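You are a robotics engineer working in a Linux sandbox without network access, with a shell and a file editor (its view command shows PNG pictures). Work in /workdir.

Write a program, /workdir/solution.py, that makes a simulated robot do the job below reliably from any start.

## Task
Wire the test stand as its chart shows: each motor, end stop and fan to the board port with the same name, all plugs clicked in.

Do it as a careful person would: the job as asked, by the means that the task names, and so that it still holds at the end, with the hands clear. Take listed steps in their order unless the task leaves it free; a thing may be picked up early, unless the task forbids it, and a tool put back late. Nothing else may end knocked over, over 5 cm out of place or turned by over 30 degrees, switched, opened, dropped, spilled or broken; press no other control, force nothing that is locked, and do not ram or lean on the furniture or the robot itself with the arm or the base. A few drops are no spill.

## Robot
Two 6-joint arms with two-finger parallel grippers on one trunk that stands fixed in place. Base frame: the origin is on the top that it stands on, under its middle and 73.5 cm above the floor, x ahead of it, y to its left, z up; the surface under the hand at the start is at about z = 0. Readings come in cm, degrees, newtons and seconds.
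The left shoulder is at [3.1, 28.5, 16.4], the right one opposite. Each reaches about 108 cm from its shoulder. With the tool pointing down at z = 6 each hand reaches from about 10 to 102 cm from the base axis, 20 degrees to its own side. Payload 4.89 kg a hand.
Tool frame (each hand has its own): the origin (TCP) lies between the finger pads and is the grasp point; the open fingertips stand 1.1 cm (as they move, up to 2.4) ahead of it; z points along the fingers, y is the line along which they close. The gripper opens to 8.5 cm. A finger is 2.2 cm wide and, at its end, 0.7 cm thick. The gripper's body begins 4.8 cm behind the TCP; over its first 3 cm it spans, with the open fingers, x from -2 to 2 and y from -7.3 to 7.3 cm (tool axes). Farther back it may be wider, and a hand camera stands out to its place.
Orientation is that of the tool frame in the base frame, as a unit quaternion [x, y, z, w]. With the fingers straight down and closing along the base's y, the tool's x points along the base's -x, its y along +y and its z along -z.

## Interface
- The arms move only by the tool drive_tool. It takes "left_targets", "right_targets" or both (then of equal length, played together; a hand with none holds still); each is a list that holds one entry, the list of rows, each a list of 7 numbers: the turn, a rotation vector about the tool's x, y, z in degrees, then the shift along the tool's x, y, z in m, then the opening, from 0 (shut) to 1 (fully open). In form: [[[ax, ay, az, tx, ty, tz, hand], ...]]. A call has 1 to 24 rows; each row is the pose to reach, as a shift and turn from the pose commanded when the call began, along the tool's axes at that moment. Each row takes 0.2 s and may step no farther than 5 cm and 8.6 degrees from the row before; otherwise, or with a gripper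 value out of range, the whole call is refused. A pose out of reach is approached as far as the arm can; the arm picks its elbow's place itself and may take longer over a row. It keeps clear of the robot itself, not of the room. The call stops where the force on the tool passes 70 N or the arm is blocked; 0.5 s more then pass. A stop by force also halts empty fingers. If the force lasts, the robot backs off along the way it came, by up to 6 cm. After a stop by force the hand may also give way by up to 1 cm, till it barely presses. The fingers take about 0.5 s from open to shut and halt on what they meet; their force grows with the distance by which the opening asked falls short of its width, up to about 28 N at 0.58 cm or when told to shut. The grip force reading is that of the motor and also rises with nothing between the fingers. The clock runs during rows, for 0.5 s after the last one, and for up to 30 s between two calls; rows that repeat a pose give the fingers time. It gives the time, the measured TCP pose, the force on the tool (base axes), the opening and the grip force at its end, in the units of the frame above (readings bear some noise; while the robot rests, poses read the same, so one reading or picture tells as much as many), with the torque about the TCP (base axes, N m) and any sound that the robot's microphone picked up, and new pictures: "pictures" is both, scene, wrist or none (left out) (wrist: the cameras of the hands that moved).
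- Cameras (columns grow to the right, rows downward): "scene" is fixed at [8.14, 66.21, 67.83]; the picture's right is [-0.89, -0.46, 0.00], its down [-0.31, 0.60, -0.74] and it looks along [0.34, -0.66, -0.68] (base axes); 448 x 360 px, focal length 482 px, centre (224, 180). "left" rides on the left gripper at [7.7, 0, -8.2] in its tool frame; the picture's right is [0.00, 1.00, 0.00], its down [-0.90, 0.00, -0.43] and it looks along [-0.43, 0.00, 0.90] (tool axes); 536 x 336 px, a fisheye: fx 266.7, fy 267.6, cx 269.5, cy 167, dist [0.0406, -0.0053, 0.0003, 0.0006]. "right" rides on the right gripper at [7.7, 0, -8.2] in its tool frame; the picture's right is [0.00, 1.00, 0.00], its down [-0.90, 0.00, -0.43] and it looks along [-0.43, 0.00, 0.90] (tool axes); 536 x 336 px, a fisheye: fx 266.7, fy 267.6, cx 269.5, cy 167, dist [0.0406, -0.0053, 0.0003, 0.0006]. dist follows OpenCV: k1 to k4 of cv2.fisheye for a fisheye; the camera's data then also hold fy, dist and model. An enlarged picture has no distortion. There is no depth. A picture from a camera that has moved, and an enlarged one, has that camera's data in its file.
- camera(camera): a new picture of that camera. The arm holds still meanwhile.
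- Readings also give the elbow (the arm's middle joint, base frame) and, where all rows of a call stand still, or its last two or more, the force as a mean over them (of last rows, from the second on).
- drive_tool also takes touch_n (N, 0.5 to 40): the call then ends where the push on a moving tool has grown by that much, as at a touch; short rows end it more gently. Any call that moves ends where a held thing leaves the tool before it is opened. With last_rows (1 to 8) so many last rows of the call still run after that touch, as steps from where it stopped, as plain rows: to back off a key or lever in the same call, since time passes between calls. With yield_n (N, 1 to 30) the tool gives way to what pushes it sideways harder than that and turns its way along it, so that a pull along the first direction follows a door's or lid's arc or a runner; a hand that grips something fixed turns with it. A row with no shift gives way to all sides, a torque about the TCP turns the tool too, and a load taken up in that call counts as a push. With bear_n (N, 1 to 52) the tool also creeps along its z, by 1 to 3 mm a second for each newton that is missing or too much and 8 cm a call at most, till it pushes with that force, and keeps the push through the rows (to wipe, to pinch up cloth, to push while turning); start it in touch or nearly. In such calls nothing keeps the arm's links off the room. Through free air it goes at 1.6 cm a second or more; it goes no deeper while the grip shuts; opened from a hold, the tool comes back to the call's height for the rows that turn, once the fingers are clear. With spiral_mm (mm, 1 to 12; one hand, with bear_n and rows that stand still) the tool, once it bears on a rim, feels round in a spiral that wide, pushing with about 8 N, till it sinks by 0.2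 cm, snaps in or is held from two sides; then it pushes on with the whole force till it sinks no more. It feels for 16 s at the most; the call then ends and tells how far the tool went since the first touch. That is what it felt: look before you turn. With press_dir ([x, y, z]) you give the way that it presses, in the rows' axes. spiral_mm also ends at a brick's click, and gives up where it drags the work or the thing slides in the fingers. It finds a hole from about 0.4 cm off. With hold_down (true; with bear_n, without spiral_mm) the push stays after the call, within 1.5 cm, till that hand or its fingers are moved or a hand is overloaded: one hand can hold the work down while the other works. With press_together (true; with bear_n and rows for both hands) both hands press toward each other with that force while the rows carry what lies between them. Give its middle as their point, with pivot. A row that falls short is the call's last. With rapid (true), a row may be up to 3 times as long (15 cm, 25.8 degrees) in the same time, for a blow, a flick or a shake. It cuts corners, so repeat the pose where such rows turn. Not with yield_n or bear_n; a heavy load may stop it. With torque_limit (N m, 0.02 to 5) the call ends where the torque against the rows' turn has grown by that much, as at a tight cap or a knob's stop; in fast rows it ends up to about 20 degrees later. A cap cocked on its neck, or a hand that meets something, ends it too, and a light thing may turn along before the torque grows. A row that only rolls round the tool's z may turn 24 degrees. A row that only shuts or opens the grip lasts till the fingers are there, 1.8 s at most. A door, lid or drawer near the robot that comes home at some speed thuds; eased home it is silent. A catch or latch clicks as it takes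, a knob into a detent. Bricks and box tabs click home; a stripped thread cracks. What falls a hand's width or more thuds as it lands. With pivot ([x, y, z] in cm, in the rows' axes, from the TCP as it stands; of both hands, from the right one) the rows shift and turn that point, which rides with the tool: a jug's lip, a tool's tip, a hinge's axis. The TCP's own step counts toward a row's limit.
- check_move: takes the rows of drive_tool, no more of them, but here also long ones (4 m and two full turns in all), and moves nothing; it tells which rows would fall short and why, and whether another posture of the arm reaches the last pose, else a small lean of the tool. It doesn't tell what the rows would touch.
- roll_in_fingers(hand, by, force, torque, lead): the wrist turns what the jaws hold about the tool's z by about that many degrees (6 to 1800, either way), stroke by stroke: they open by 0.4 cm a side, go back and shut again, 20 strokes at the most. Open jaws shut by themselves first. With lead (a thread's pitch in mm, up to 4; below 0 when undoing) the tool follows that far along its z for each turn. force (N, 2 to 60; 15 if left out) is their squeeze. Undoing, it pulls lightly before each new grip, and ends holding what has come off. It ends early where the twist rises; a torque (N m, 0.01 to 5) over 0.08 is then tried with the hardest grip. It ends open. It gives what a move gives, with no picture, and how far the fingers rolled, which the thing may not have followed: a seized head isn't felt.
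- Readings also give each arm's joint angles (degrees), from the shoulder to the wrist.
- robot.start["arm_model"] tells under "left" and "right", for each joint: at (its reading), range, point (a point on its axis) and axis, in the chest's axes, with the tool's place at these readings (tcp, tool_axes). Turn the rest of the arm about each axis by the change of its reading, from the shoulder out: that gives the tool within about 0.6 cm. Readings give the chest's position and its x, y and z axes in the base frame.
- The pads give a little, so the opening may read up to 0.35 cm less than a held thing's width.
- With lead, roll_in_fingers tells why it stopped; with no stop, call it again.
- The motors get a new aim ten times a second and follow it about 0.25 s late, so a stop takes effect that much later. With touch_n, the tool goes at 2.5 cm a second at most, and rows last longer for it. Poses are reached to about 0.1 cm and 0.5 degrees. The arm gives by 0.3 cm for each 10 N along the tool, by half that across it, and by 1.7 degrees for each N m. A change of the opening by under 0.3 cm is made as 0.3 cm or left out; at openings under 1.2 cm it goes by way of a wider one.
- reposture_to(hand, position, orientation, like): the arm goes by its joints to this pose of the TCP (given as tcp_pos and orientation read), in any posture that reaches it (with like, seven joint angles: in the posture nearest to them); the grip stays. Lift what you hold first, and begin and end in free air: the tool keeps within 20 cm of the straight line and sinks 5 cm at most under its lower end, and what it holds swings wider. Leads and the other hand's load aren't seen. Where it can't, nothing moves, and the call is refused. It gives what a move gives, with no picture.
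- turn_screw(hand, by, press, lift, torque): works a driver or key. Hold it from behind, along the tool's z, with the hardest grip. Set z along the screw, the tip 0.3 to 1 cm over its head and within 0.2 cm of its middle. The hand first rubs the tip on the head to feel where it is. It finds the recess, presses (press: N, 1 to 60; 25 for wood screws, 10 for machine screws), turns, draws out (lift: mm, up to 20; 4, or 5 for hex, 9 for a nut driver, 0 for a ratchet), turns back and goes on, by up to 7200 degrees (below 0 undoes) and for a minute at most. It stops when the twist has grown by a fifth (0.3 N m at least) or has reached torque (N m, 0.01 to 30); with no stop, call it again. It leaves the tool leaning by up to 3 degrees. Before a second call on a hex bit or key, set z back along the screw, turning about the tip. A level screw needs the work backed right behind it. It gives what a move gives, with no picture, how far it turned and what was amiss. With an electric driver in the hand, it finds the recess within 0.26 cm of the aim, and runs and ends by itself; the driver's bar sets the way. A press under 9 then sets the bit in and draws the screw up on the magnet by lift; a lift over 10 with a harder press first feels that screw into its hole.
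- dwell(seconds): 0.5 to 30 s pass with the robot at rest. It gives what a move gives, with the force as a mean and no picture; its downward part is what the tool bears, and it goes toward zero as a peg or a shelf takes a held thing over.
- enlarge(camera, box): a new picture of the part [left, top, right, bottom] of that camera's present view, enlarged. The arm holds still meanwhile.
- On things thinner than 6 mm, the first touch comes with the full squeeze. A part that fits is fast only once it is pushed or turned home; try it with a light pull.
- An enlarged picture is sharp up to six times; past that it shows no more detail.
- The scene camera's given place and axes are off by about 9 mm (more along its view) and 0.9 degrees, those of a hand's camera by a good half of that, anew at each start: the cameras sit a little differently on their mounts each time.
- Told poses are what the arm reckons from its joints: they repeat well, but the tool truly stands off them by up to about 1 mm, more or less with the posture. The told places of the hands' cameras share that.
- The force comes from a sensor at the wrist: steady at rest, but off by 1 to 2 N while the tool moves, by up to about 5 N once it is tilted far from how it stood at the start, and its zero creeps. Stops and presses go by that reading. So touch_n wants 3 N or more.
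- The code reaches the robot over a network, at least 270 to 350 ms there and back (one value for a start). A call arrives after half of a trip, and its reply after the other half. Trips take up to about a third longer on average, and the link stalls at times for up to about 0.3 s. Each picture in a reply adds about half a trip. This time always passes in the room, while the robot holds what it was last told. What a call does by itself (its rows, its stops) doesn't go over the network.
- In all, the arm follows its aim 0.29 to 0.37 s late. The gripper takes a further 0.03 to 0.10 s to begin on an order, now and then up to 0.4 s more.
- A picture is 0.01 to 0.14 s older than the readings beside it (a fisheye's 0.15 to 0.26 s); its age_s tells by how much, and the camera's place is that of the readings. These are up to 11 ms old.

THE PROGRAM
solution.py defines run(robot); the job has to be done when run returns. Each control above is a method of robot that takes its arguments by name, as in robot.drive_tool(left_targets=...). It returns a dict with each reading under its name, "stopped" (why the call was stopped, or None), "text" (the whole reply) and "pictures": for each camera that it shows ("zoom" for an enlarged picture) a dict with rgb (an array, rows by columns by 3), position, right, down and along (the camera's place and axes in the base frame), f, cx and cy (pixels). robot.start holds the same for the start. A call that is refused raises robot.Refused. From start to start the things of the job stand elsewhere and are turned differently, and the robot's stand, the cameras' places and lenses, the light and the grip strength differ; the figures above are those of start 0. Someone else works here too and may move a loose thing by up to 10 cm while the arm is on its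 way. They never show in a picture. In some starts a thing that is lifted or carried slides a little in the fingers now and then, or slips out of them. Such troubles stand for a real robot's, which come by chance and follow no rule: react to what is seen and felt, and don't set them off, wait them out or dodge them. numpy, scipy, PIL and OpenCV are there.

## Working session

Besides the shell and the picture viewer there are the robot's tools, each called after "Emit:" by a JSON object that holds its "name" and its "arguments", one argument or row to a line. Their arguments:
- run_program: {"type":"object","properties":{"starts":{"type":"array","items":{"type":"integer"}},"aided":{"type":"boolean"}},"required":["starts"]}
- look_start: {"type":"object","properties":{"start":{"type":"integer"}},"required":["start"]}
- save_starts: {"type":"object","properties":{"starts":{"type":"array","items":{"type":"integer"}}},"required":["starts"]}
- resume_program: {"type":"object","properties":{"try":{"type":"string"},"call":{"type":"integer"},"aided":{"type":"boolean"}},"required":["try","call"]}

Start 0 reads:
clock: 0.0
left_tcp_pos: [53.07, 18.26, 37.57]
left_orientation: [-0.001, 1.0, 0.001, 0.0]
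left_ft_force: [0.0, 0.0, 0.0]
left_ft_torque: [0.0, 0.0, 0.0]
left_gripper_width: 8.51
left_grasp_force: 0.1
left_joint angles: [12.1, 2.6, 0.0, 83.1, 85.6, 90.1, 12.2]
left_elbow: [7.79, 40.89, 58.9]
right_tcp_pos: [56.89, -21.05, 31.36]
right_orientation: [0.0, 1.0, 0.0, 0.0]
right_ft_force: [0.0, 0.0, 0.0]
right_ft_torque: [0.0, 0.0, 0.0]
right_gripper_width: 8.51
right_grasp_force: 0.0
right_joint angles: [8.2, 5.9, 0.0, 88.7, 94.5, 90.0, 8.3]
right_elbow: [10.2, -40.7, 58.7]
chest position: [-0.01, 0.0, 16.39]
chest axes: [[1.0, 0.0, 0.0], [0.0, 1.0, 0.0], [0.0, 0.0, 1.0]]
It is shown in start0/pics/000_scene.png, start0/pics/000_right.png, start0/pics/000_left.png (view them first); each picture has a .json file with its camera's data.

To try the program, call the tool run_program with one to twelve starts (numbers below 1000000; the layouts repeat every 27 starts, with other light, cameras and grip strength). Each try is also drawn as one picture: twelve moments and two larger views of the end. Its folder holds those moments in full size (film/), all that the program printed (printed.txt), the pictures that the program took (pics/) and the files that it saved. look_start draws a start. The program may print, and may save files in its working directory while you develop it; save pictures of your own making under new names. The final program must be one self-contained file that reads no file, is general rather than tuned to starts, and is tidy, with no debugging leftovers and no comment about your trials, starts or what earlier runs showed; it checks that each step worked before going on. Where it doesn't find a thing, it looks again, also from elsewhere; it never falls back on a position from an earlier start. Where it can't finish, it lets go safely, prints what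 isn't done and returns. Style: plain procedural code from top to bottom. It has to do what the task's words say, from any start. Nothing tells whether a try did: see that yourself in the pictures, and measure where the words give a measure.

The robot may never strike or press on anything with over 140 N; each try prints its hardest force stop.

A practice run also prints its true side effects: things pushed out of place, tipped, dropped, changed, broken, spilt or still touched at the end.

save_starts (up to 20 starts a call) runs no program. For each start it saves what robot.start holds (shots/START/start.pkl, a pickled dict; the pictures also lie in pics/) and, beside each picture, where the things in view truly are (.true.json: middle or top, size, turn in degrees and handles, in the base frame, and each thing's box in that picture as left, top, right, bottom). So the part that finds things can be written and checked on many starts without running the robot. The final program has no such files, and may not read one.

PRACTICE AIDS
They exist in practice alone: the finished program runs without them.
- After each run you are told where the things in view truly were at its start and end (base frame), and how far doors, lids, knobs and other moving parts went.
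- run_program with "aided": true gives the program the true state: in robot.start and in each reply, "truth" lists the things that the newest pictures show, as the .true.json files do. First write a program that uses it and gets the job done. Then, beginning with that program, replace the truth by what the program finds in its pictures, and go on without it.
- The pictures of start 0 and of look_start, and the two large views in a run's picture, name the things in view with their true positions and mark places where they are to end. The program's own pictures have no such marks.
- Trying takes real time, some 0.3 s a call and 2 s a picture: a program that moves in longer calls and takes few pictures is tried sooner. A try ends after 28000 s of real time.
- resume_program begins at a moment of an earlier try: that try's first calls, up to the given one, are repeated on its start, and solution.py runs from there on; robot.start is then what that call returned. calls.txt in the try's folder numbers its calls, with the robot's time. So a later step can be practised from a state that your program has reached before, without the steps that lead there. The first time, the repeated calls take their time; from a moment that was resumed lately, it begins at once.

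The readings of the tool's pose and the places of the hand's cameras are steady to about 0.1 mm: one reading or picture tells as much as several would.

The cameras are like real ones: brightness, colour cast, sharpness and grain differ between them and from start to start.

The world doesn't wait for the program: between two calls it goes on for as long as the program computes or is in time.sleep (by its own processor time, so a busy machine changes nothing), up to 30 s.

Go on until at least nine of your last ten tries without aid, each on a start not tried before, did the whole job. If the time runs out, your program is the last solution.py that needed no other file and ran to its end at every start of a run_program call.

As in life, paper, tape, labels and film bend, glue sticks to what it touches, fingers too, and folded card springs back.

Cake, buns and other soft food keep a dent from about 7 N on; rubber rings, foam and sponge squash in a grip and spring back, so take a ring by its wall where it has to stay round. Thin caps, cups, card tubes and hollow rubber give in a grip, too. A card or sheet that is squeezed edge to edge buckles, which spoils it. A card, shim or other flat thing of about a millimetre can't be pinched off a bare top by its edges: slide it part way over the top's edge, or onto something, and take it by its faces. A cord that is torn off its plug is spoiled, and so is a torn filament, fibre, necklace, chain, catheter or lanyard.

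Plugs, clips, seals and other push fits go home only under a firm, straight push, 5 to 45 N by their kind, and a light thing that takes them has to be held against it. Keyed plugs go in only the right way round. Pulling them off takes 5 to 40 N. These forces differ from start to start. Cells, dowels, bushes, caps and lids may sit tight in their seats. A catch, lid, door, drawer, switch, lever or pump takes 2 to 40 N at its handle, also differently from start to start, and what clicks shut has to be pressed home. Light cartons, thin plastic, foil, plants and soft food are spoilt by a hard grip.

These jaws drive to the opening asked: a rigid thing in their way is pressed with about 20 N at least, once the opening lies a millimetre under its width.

```bash
cd /workdir; ls -laR . | head -50; cat start0/pics/*.json; nproc; free -g; python3 -c "import cv2, numpy, scipy; print(cv2.__version__, numpy.__version__, scipy.__version__)"; pip list 2>/dev/null
```

```text
.:
total 16
drwxr-xr-x  4 agent agent 4096 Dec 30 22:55 .
drwxr-xr-x 22 root  root  4096 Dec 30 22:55 ..
drwxr-xr-x  2 agent agent 4096 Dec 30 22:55 pics
drwxr-xr-x  3 agent agent 4096 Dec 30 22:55 start0

./pics:
total 8
drwxr-xr-x 2 agent agent 4096 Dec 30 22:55 .
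drwxr-xr-x 4 agent agent 4096 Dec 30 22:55 ..

./start0:
total 12
drwxr-xr-x 3 agent agent 4096 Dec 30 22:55 .
drwxr-xr-x 4 agent agent 4096 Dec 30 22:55 ..
drwxr-xr-x 2 agent agent 4096 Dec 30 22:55 pics

./start0/pics:
total 824
drwxr-xr-x 2 agent agent   4096 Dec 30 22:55 .
drwxr-xr-x 3 agent agent   4096 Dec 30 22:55 ..
-rw-r--r-- 1 agent agent    265 Jan  1  1970 000_left.json
-rw-r--r-- 1 agent agent 286278 Jan  1  1970 000_left.png
-rw-r--r-- 1 agent agent    269 Jan  1  1970 000_right.json
-rw-r--r-- 1 agent agent 260110 Jan  1  1970 000_right.png
-rw-r--r-- 1 agent agent    193 Jan  1  1970 000_scene.json
-rw-r--r-- 1 agent agent 272698 Jan  1  1970 000_scene.png
{"position": [45.4, 18.15, 45.76], "right": [-0.0029, 1.0, 0.0032], "down": [0.9033, 0.0012, 0.429], "along": [0.429, 0.0041, -0.9033], "f": 266.7, "cx": 269.5, "cy": 167.0, "fy": 267.6, "dist": [0.0406, -0.0053, 0.0003, 0.0006], "model": "fisheye", "age_s": 0.233}{"position": [49.21, -21.12, 39.62], "right": [-0.0009, 1.0, 0.0015], "down": [0.9034, 0.0002, 0.4287], "along": [0.4287, 0.0018, -0.9034], "f": 266.7, "cx": 269.5, "cy": 167.0, "fy": 267.6, "dist": [0.0406, -0.0053, 0.0003, 0.0006], "model": "fisheye", "age_s": 0.244}{"position": [8.14, 66.21, 67.83], "right": [-0.889, -0.4579, 0.0], "down": [-0.3093, 0.6005, -0.7374], "along": [0.3377, -0.6555, -0.6755], "f": 481.6, "cx": 224.0, "cy": 180.0, "age_s": 0.02}2
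               total        used        free      shared  buff/cache   available
Mem:               3           0           3           0           0           3
Swap:              0           0           0
4.12.0 2.3.5 1.16.1
```

View /workdir/start0/pics/000_scene.png

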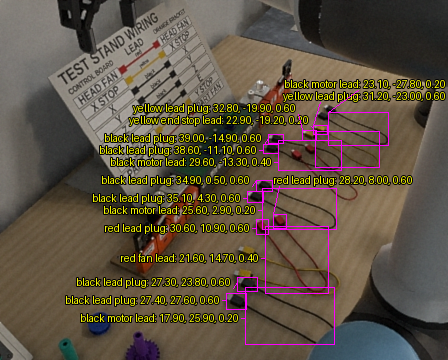

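View /workdir/start0/pics/000_right.png

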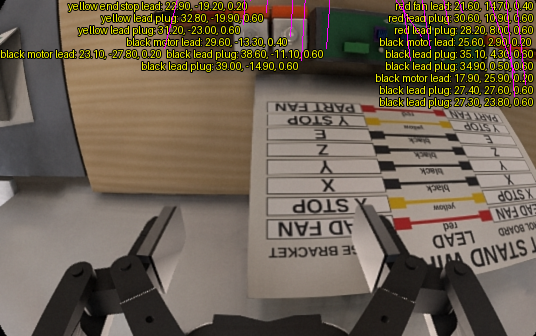

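View /workdir/start0/pics/000_left.png

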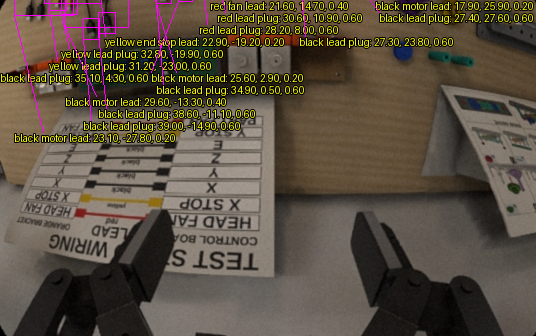

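Emit:
{"name": "save_starts", "arguments": {
  "starts": [0,1,2,3,4,5,6,7,8,9,10,11,12,13]
}}

```text
shots/0: start.pkl, pics/000_scene.true.json, pics/000_right.true.json, pics/000_left.true.json
shots/1: start.pkl, pics/000_scene.true.json, pics/000_right.true.json, pics/000_left.true.json
shots/2: start.pkl, pics/000_scene.true.json, pics/000_right.true.json, pics/000_left.true.json
shots/3: start.pkl, pics/000_scene.true.json, pics/000_right.true.json, pics/000_left.true.json
shots/4: start.pkl, pics/000_scene.true.json, pics/000_right.true.json, pics/000_left.true.json
shots/5: start.pkl, pics/000_scene.true.json, pics/000_right.true.json, pics/000_left.true.json
shots/6: start.pkl, pics/000_scene.true.json, pics/000_right.true.json, pics/000_left.true.json
shots/7: start.pkl, pics/000_scene.true.json, pics/000_right.true.json, pics/000_left.true.json
shots/8: start.pkl, pics/000_scene.true.json, pics/000_right.true.json, pics/000_left.true.json
shots/9: start.pkl, pics/000_scene.true.json, pics/000_right.true.json, pics/000_left.true.json
shots/10: start.pkl, pics/000_scene.true.json, pics/000_right.true.json, pics/000_left.true.json
shots/11: start.pkl, pics/000_scene.true.json, pics/000_right.true.json, pics/000_left.true.json
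shots/12: start.pkl, pics/000_scene.true.json, pics/000_right.true.json, pics/000_left.true.json
shots/13: start.pkl, pics/000_scene.true.json, pics/000_right.true.json, pics/000_left.true.json
```

Emit:
{"name": "look_start", "arguments": {
  "start": 1
}}

```text
clock: 0.0
left_tcp_pos: [49.3, 26.63, 38.04]
left_orientation: [0.0, 1.0, -0.001, 0.0]
left_ft_force: [0.0, 0.0, 0.0]
left_ft_torque: [0.0, 0.0, 0.0]
left_gripper_width: 8.53
left_grasp_force: 0.1
left_joint angles: [2.5, -6.8, 0.0, 91.5, 84.6, 89.9, 2.6]
left_elbow: [0.91, 41.52, 58.59]
right_tcp_pos: [52.91, -18.54, 36.67]
right_orientation: [0.0, 1.0, 0.0, -0.001]
right_ft_force: [0.0, 0.0, 0.0]
right_ft_torque: [0.0, 0.0, 0.0]
right_gripper_width: 8.53
right_grasp_force: 0.0
right_joint angles: [11.7, 2.1, 0.0, 84.9, 87.0, 89.9, 11.7]
right_elbow: [7.4, -40.99, 58.9]
chest position: [0.01, 0.01, 16.41]
chest axes: [[1.0, 0.0, 0.0], [0.0, 1.0, 0.0], [0.0, 0.0, 1.0]]
pictures: runs/002_start1/pics/000_scene.png, runs/002_start1/pics/000_right.png, runs/002_start1/pics/000_left.png
```

```bash
cd /workdir; cat shots/0/pics/000_scene.true.json | python3 -m json.tool | head -150; python3 -c "
import pickle
d=pickle.load(open('shots/0/start.pkl','rb'))
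for k,v in d.items():
    if k=='pictures':
        for c,p in v.items(): print(c,{a:(b if a!='rgb' else b.shape) for a,b in p.items()})
    else: print(k,repr(v))
"
```

```text
{
    "time_s": 0.0,
    "things": [
        {
            "name": "red fan lead",
            "centre": [
                21.6,
                14.7,
                0.4
            ],
            "corners": [
                [
                    15.4,
                    17.5,
                    0.2
                ],
                [
                    26.9,
                    8.9,
                    0.6
                ],
                [
                    29.3,
                    11.7,
                    0.6
                ],
                [
                    16.7,
                    19.6,
                    0.4
                ]
            ],
            "top_z": 0.6,
            "box": [
                265,
                226,
                328,
                293
            ]
        },
        {
            "name": "red lead plug",
            "centre": [
                30.6,
                10.9,
                0.6
            ],
            "size": [
                1.4,
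                1.2,
                3.3
            ],
            "yaw": -123.0,
            "tilt": 90,
            "foot_top_z": [
                0.0,
                1.2
            ],
            "box": [
                256,
                219,
                268,
                234
            ]
        },
        {
            "name": "red lead plug",
            "centre": [
                28.2,
                8.0,
                0.6
            ],
            "size": [
                1.4,
                1.2,
                3.3
            ],
            "yaw": -124.0,
            "tilt": 90,
            "foot_top_z": [
                0.0,
                1.2
            ],
            "box": [
                273,
                214,
                286,
                228
            ]
        },
        {
            "name": "yellow end stop lead",
            "centre": [
                22.9,
                -19.2,
                0.2
            ],
            "corners": [
                [
                    16.6,
                    -19.0,
                    0.2
                ],
                [
                    29.7,
                    -22.7,
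                    0.6
                ],
                [
                    31.2,
                    -19.7,
                    0.6
                ],
                [
                    17.1,
                    -16.2,
                    0.2
                ]
            ],
            "top_z": 0.6,
            "box": [
                315,
                131,
                379,
                167
            ]
        },
        {
            "name": "yellow lead plug",
            "centre": [
                32.8,
                -19.9,
                0.6
            ],
            "size": [
                1.4,
                1.2,
                3.3
            ],
            "yaw": -99.0,
            "tilt": 90,
            "foot_top_z": [
                0.0,
                1.2
            ],
            "box": [
                302,
                130,
                316,
                140
stopped None
text 'clock: 0.0\nleft_tcp_pos: [53.07, 18.26, 37.57]\nleft_orientation: [-0.001, 1.0, 0.001, 0.0]\nleft_ft_force: [0.0, 0.0, 0.0]\nleft_ft_torque: [0.0, 0.0, 0.0]\nleft_gripper_width: 8.51\nleft_grasp_force: 0.1\nleft_joint angles: [12.1, 2.6, 0.0, 83.1, 85.6, 90.1, 12.2]\nleft_elbow: [7.79, 40.89, 58.9]\nright_tcp_pos: [56.89, -21.05, 31.36]\nright_orientation: [0.0, 1.0, 0.0, 0.0]\nright_ft_force: [0.0, 0.0, 0.0]\nright_ft_torque: [0.0, 0.0, 0.0]\nright_gripper_width: 8.51\nright_grasp_force: 0.0\nright_joint angles: [8.2, 5.9, 0.0, 88.7, 94.5, 90.0, 8.3]\nright_elbow: [10.2, -40.7, 58.7]\nchest position: [-0.01, 0.0, 16.39]\nchest axes: [[1.0, 0.0, 0.0], [0.0, 1.0, 0.0], [0.0, 0.0, 1.0]]'
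clock 0.0
left_tcp_pos [53.07, 18.26, 37.57]
left_orientation [-0.001, 1.0, 0.001, 0.0]
left_ft_force [0.0, 0.0, 0.0]
left_ft_torque [0.0, 0.0, 0.0]
left_gripper_width 8.51
left_grasp_force 0.1
left_joint angles [12.1, 2.6, 0.0, 83.1, 85.6, 90.1, 12.2]
left_elbow [7.79, 40.89, 58.9]
right_tcp_pos [56.89, -21.05, 31.36]
right_orientation [0.0, 1.0, 0.0, 0.0]
right_ft_force [0.0, 0.0, 0.0]
right_ft_torque [0.0, 0.0, 0.0]
right_gripper_width 8.51
right_grasp_force 0.0
right_joint angles [8.2, 5.9, 0.0, 88.7, 94.5, 90.0, 8.3]
right_elbow [10.2, -40.7, 58.7]
chest position [-0.01, 0.0, 16.39]
chest axes [[1.0, 0.0, 0.0], [0.0, 1.0, 0.0], [0.0, 0.0, 1.0]]
scene {'position': array([ 8.14, 66.21, 67.83]), 'right': array([-0.889 , -0.4579,  0.    ]), 'down': array([-0.3093,  0.6005, -0.7374]), 'along': array([ 0.3377, -0.6555, -0.6755]), 'f': 481.6, 'cx': 224.0, 'cy': 180.0, 'age_s': 0.02, 'rgb': (360, 448, 3)}
right {'position': array([ 49.21, -21.12,  39.62]), 'right': array([-9.0e-04,  1.0e+00,  1.5e-03]), 'down': array([9.034e-01, 2.000e-04, 4.287e-01]), 'along': array([ 0.4287,  0.0018, -0.9034]), 'f': 266.7, 'cx': 269.5, 'cy': 167.0, 'fy': 267.6, 'dist': array([ 0.0406, -0.0053,  0.0003,  0.0006]), 'model': 'fisheye', 'age_s': 0.244, 'rgb': (336, 536, 3)}
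left {'position': array([45.4 , 18.15, 45.76]), 'right': array([-0.0029,  1.    ,  0.0032]), 'down': array([0.9033, 0.0012, 0.429 ]), 'along': array([ 0.429 ,  0.0041, -0.9033]), 'f': 266.7, 'cx': 269.5, 'cy': 167.0, 'fy': 267.6, 'dist': array([ 0.0406, -0.0053,  0.0003,  0.0006]), 'model': 'fisheye', 'age_s': 0.233, 'rgb': (336, 536, 3)}
arm_model {'left': {'at': [12.1, 2.62, 0.0, 83.08, 85.65, 90.1, 12.18], 'range': [[-170.0, 170.0], [-95.0, 112.0], [0.0, 0.0], [2.0, 164.0], [-66.0, 273.0], [-170.0, 170.0], [-175.0, 175.0]], 'point': [[6.0, 42.0, 0.0], [3.11, 28.51, 0.0], [3.11, 28.51, 0.0], [7.75, 40.91, 42.46], [45.97, 32.71, 45.4], [43.31, 20.3, 45.4], [53.08, 18.22, 35.39]], 'axis': [[0.0, 0.0, -1.0], [0.2096, 0.9778, 0.0], [0.0, 0.0, 0.0], [0.2096, 0.9778, 0.0], [-0.2096, -0.9778, 0.0], [0.9778, -0.2096, -0.001], [0.0006, -0.0019, 1.0]], 'slides': [False, False, False, False, False, False, False], 'tcp': [53.08, 18.25, 21.18], 'tool_axes': [[-1.0, -0.0014, 0.0006], [-0.0014, 1.0, 0.0019], [-0.0006, 0.0019, -1.0]]}, 'right': {'at': [8.25, 5.86, 0.0, 88.68, 94.49, 89.99, 8.27], 'range': [[-170.0, 170.0], [-95.0, 112.0], [0.0, 0.0], [2.0, 164.0], [-66.0, 273.0], [-170.0, 170.0], [-175.0, 175.0]], 'point': [[6.0, -42.0, 0.0], [4.02, -28.34, 0.0], [4.02, -28.34, 0.0], [10.2, -40.68, 42.28], [48.87, -35.08, 39.18], [47.05, -22.51, 39.18], [56.93, -21.08, 29.17]], 'axis': [[0.0, 0.0, 1.0], [-0.1434, 0.9897, 0.0], [0.0, 0.0, 0.0], [-0.1434, 0.9897, 0.0], [0.1434, -0.9897, 0.0], [-0.9897, -0.1434, 0.0008], [-0.0008, 0.0001, -1.0]], 'slides': [False, False, False, False, False, False, False], 'tcp': [56.92, -21.07, 14.97], 'tool_axes': [[-1.0, 0.0005, 0.0008], [0.0005, 1.0, 0.0001], [-0.0008, 0.0001, -1.0]]}}
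```

```bash
cd /workdir; mkdir -p v; python3 -c "
import cv2,numpy as np
ims=[cv2.imread(f'shots/{i}/pics/000_scene.png') for i in range(12)]
rows=[np.hstack(ims[i*4:i*4+4]) for i in range(3)]
cv2.imwrite('v/a.png',np.vstack(rows))
cv2.imwrite('v/b.png',cv2.resize(ims[0],None,fx=3,fy=3,interpolation=cv2.INTER_CUBIC))
"
```

```text
(no output)
```

View /workdir/v/a.png

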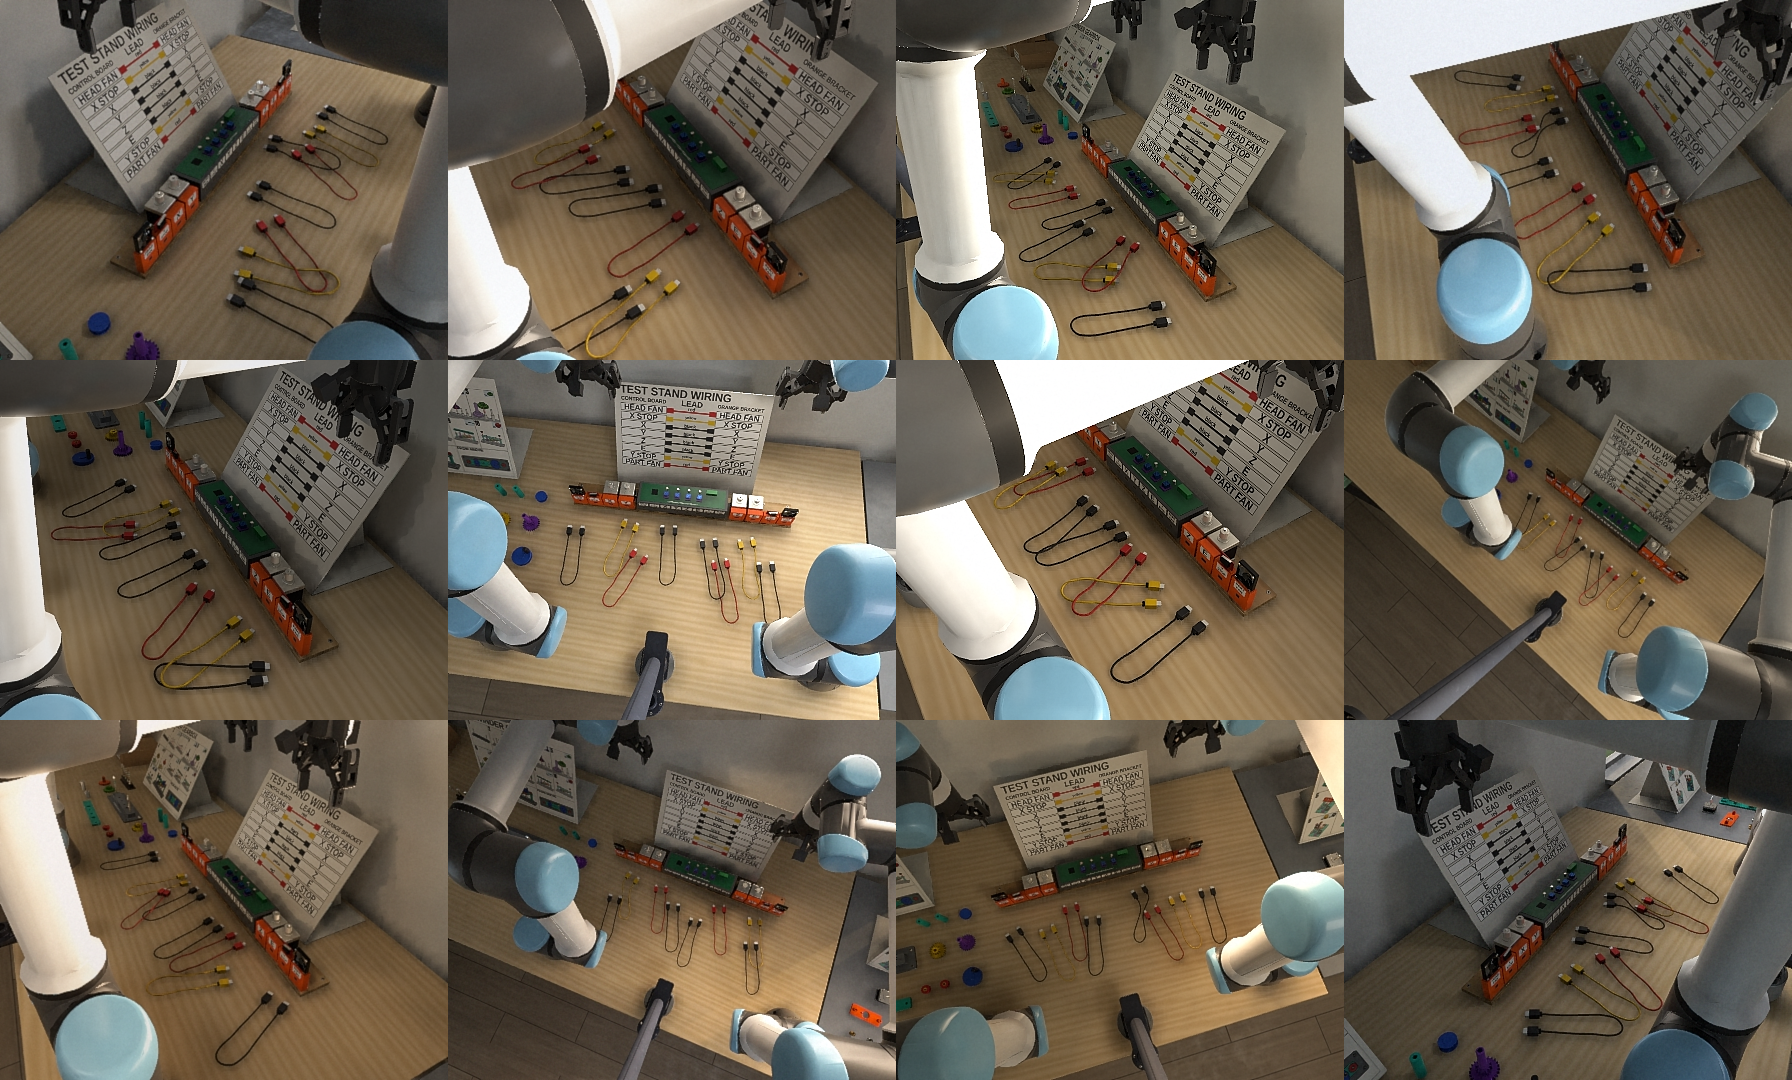

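View /workdir/v/b.png

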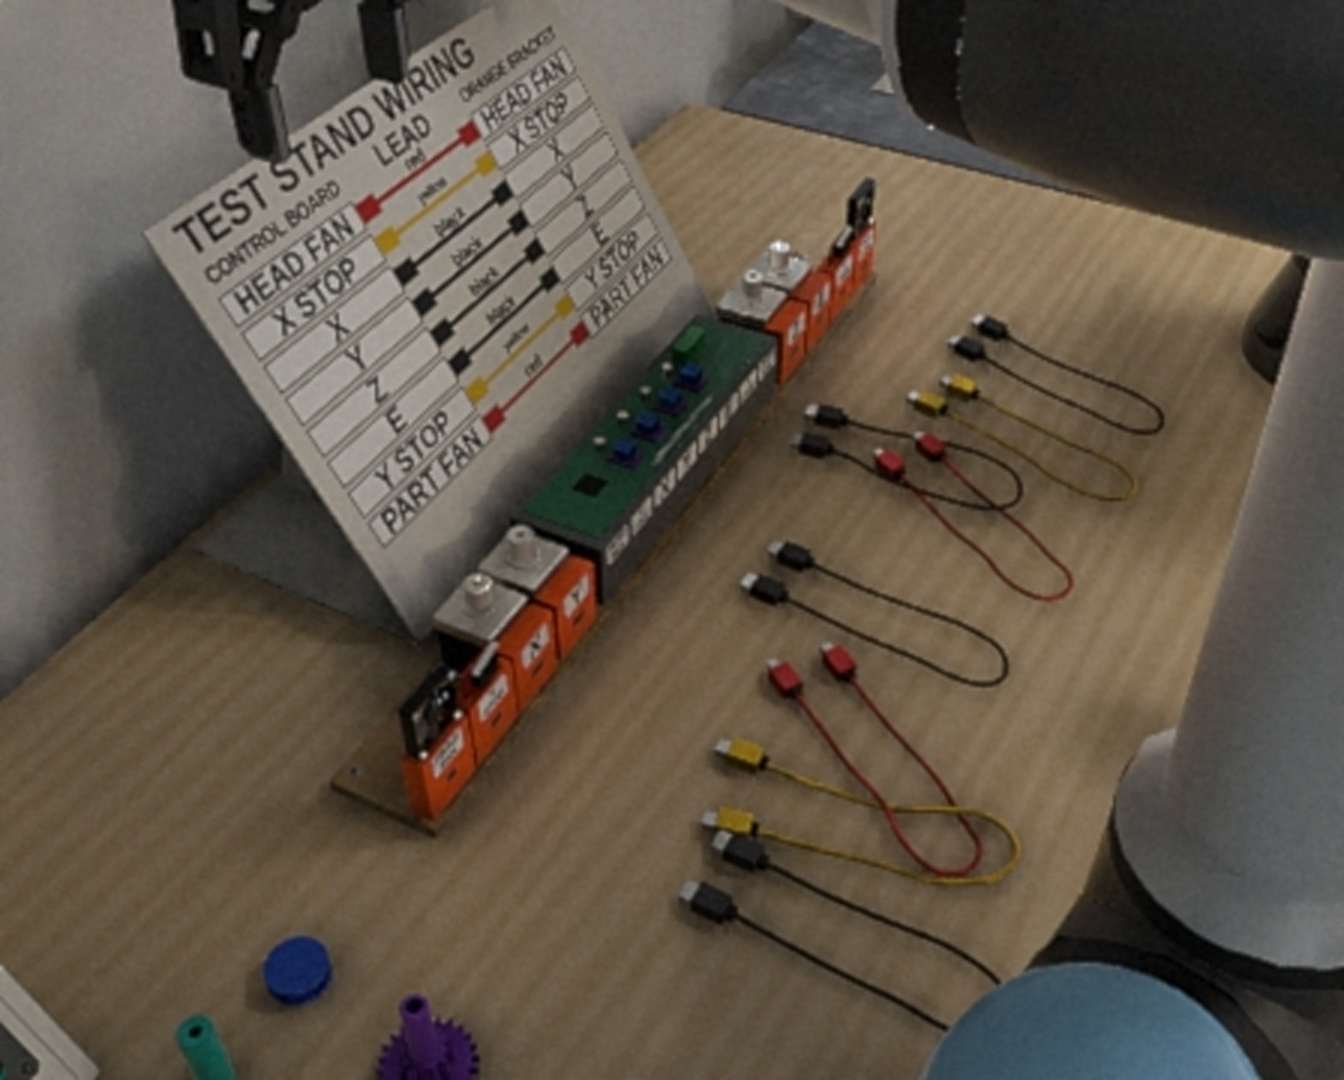

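```bash
cd /workdir; python3 -c "
import json
for s in (0,5):
  d=json.load(open(f'shots/{s}/pics/000_scene.true.json'))
  print({k:v for k,v in d.items() if k!='things'})
  for t in d['things']: print(t)
"; python3 -c "
import json,glob
names={}
for f in glob.glob('/workdir/shots/*/pics/*.true.json'):
  for t in json.load(open(f))['things']: names[t['name']]=names.get(t['name'],0)+1
print(names)
"; ls runs/*
```

```text
{'time_s': 0.0}
{'name': 'red fan lead', 'centre': [21.6, 14.7, 0.4], 'corners': [[15.4, 17.5, 0.2], [26.9, 8.9, 0.6], [29.3, 11.7, 0.6], [16.7, 19.6, 0.4]], 'top_z': 0.6, 'box': [265, 226, 328, 293]}
{'name': 'red lead plug', 'centre': [30.6, 10.9, 0.6], 'size': [1.4, 1.2, 3.3], 'yaw': -123.0, 'tilt': 90, 'foot_top_z': [0.0, 1.2], 'box': [256, 219, 268, 234]}
{'name': 'red lead plug', 'centre': [28.2, 8.0, 0.6], 'size': [1.4, 1.2, 3.3], 'yaw': -124.0, 'tilt': 90, 'foot_top_z': [0.0, 1.2], 'box': [273, 214, 286, 228]}
{'name': 'yellow end stop lead', 'centre': [22.9, -19.2, 0.2], 'corners': [[16.6, -19.0, 0.2], [29.7, -22.7, 0.6], [31.2, -19.7, 0.6], [17.1, -16.2, 0.2]], 'top_z': 0.6, 'box': [315, 131, 379, 167]}
{'name': 'yellow lead plug', 'centre': [32.8, -19.9, 0.6], 'size': [1.4, 1.2, 3.3], 'yaw': -99.0, 'tilt': 90, 'foot_top_z': [0.0, 1.2], 'box': [302, 130, 316, 140]}
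{'name': 'yellow lead plug', 'centre': [31.2, -23.0, 0.6], 'size': [1.4, 1.2, 3.3], 'yaw': -101.0, 'tilt': 90, 'foot_top_z': [0.0, 1.2], 'box': [313, 125, 327, 134]}
{'name': 'black motor lead', 'centre': [25.6, 2.9, 0.2], 'corners': [[19.4, 1.8, 0.2], [33.3, 0.6, 0.6], [33.5, 4.4, 0.6], [19.0, 4.7, 0.2]], 'top_z': 0.6, 'box': [262, 188, 336, 229]}
{'name': 'black lead plug', 'centre': [35.1, 4.3, 0.6], 'size': [1.4, 1.2, 3.3], 'yaw': -93.0, 'tilt': 90, 'foot_top_z': [0.0, 1.2], 'box': [247, 191, 263, 202]}
{'name': 'black lead plug', 'centre': [34.9, 0.5, 0.6], 'size': [1.4, 1.2, 3.3], 'yaw': -93.0, 'tilt': 90, 'foot_top_z': [0.0, 1.2], 'box': [256, 180, 272, 191]}
{'name': 'black motor lead', 'centre': [17.9, 25.9, 0.2], 'corners': [[11.5, 24.9, 0.2], [25.7, 23.8, 0.6], [25.8, 27.6, 0.6], [11.2, 27.6, 0.2]], 'top_z': 0.6, 'box': [245, 287, 334, 344]}
{'name': 'black lead plug', 'centre': [27.4, 27.6, 0.6], 'size': [1.4, 1.2, 3.3], 'yaw': -91.0, 'tilt': 90, 'foot_top_z': [0.0, 1.2], 'box': [226, 293, 246, 309]}
{'name': 'black lead plug', 'centre': [27.3, 23.8, 0.6], 'size': [1.4, 1.2, 3.3], 'yaw': -91.0, 'tilt': 90, 'foot_top_z': [0.0, 1.2], 'box': [237, 277, 257, 291]}
{'name': 'black motor lead', 'centre': [29.6, -13.3, 0.4], 'corners': [[23.8, -11.2, 0.5], [24.2, -15.4, 0.2], [37.4, -15.1, 0.6], [37.0, -11.3, 0.6]], 'top_z': 0.8, 'box': [278, 140, 341, 170]}
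{'name': 'black lead plug', 'centre': [38.6, -11.1, 0.6], 'size': [1.4, 1.2, 3.3], 'yaw': -84.0, 'tilt': 90, 'foot_top_z': [0.0, 1.2], 'box': [263, 144, 278, 153]}
{'name': 'black lead plug', 'centre': [39.0, -14.9, 0.6], 'size': [1.4, 1.2, 3.3], 'yaw': -84.0, 'tilt': 90, 'foot_top_z': [0.0, 1.2], 'box': [268, 134, 283, 143]}
{'name': 'black motor lead', 'centre': [23.1, -27.8, 0.2], 'corners': [[16.9, -28.0, 0.2], [30.4, -31.5, 0.6], [31.1, -27.9, 0.6], [16.8, -25.0, 0.2]], 'top_z': 0.6, 'box': [328, 112, 388, 145]}
{'time_s': 0.0}
{'name': 'red fan lead', 'centre': [20.3, 12.7, 0.2], 'corners': [[13.7, 14.2, 0.2], [26.6, 7.7, 0.6], [28.2, 11.2, 0.6], [14.9, 16.8, 0.2]], 'top_z': 0.6, 'box': [154, 198, 193, 247]}
{'name': 'red lead plug', 'centre': [29.6, 10.5, 0.6], 'size': [1.4, 1.2, 3.3], 'yaw': -115.0, 'tilt': 90, 'foot_top_z': [0.0, 1.2], 'box': [181, 188, 189, 199]}
{'name': 'red lead plug', 'centre': [28.0, 7.1, 0.6], 'size': [1.4, 1.2, 3.3], 'yaw': -115.0, 'tilt': 90, 'foot_top_z': [0.0, 1.2], 'box': [192, 195, 200, 205]}
{'name': 'yellow end stop lead', 'centre': [27.3, -23.7, 0.2], 'corners': [[20.9, -23.2, 0.2], [21.2, -25.9, 0.2], [35.6, -24.4, 0.6], [34.5, -20.7, 0.6]], 'top_z': 0.6, 'box': [293, 188, 312, 239]}
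{'name': 'yellow lead plug', 'centre': [36.0, -20.3, 0.6], 'size': [1.4, 1.2, 3.3], 'yaw': -73.0, 'tilt': 90, 'foot_top_z': [0.0, 1.2], 'box': [289, 179, 296, 190]}
{'name': 'yellow lead plug', 'centre': [37.1, -23.9, 0.6], 'size': [1.4, 1.2, 3.3], 'yaw': -73.0, 'tilt': 90, 'foot_top_z': [0.0, 1.2], 'box': [302, 177, 308, 188]}
{'name': 'black motor lead', 'centre': [28.6, 0.3, 0.2], 'corners': [[21.8, 1.1, 0.2], [22.7, -1.8, 0.2], [36.6, -0.9, 0.6], [36.2, 2.9, 0.6]], 'top_z': 0.6, 'box': [211, 176, 228, 226]}
{'name': 'black lead plug', 'centre': [37.8, 3.0, 0.6], 'size': [1.4, 1.2, 3.3], 'yaw': -85.0, 'tilt': 90, 'foot_top_z': [0.0, 1.2], 'box': [212, 165, 217, 176]}
{'name': 'black lead plug', 'centre': [38.1, -0.7, 0.6], 'size': [1.4, 1.2, 3.3], 'yaw': -85.0, 'tilt': 90, 'foot_top_z': [0.0, 1.2], 'box': [225, 165, 229, 176]}
{'name': 'black motor lead', 'centre': [25.3, 28.1, 0.2], 'corners': [[18.5, 29.2, 0.2], [19.3, 26.2, 0.2], [33.2, 26.7, 0.6], [33.0, 30.4, 0.6]], 'top_z': 0.6, 'box': [112, 175, 134, 226]}
{'name': 'black lead plug', 'centre': [34.6, 30.5, 0.6], 'size': [1.4, 1.2, 3.3], 'yaw': -86.0, 'tilt': 90, 'foot_top_z': [0.0, 1.2], 'box': [118, 165, 124, 176]}
{'name': 'black lead plug', 'centre': [34.8, 26.7, 0.6], 'size': [1.4, 1.2, 3.3], 'yaw': -86.0, 'tilt': 90, 'foot_top_z': [0.0, 1.2], 'box': [131, 166, 137, 177]}
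{'name': 'black motor lead', 'centre': [26.1, -13.5, 0.3], 'corners': [[19.3, -13.6, 0.5], [20.5, -16.4, 0.5], [34.1, -13.3, 0.6], [33.3, -9.6, 0.6]], 'top_z': 0.6, 'box': [255, 188, 277, 240]}
{'name': 'black lead plug', 'centre': [34.8, -9.2, 0.6], 'size': [1.4, 1.2, 3.3], 'yaw': -76.0, 'tilt': 90, 'foot_top_z': [0.0, 1.2], 'box': [252, 179, 258, 190]}
{'name': 'black lead plug', 'centre': [35.6, -13.0, 0.6], 'size': [1.4, 1.2, 3.3], 'yaw': -76.0, 'tilt': 90, 'foot_top_z': [0.0, 1.2], 'box': [264, 178, 271, 189]}
{'name': 'black motor lead', 'centre': [20.6, -29.5, 0.2], 'corners': [[13.8, -29.2, 0.2], [14.6, -31.8, 0.2], [28.7, -30.0, 0.6], [28.0, -26.3, 0.6]], 'top_z': 0.6, 'box': [311, 212, 333, 263]}
{'red fan lead': 42, 'red lead plug': 84, 'yellow end stop lead': 42, 'yellow lead plug': 84, 'black motor lead': 168, 'black lead plug': 252}
pics
```

Emit:
{"name": "save_starts", "arguments": {
  "starts": [14,15,16,17,18,19,20,21,22,23,24,25,26]
}}

```text
shots/14: start.pkl, pics/000_scene.true.json, pics/000_right.true.json, pics/000_left.true.json
shots/15: start.pkl, pics/000_scene.true.json, pics/000_right.true.json, pics/000_left.true.json
shots/16: start.pkl, pics/000_scene.true.json, pics/000_right.true.json, pics/000_left.true.json
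shots/17: start.pkl, pics/000_scene.true.json, pics/000_right.true.json, pics/000_left.true.json
shots/18: start.pkl, pics/000_scene.true.json, pics/000_right.true.json, pics/000_left.true.json
shots/19: start.pkl, pics/000_scene.true.json, pics/000_right.true.json, pics/000_left.true.json
shots/20: start.pkl, pics/000_scene.true.json, pics/000_right.true.json, pics/000_left.true.json
shots/21: start.pkl, pics/000_scene.true.json, pics/000_right.true.json, pics/000_left.true.json
shots/22: start.pkl, pics/000_scene.true.json, pics/000_right.true.json, pics/000_left.true.json
shots/23: start.pkl, pics/000_scene.true.json, pics/000_right.true.json, pics/000_left.true.json
shots/24: start.pkl, pics/000_scene.true.json, pics/000_right.true.json, pics/000_left.true.json
shots/25: start.pkl, pics/000_scene.true.json, pics/000_right.true.json, pics/000_left.true.json
shots/26: start.pkl, pics/000_scene.true.json, pics/000_right.true.json, pics/000_left.true.json
```

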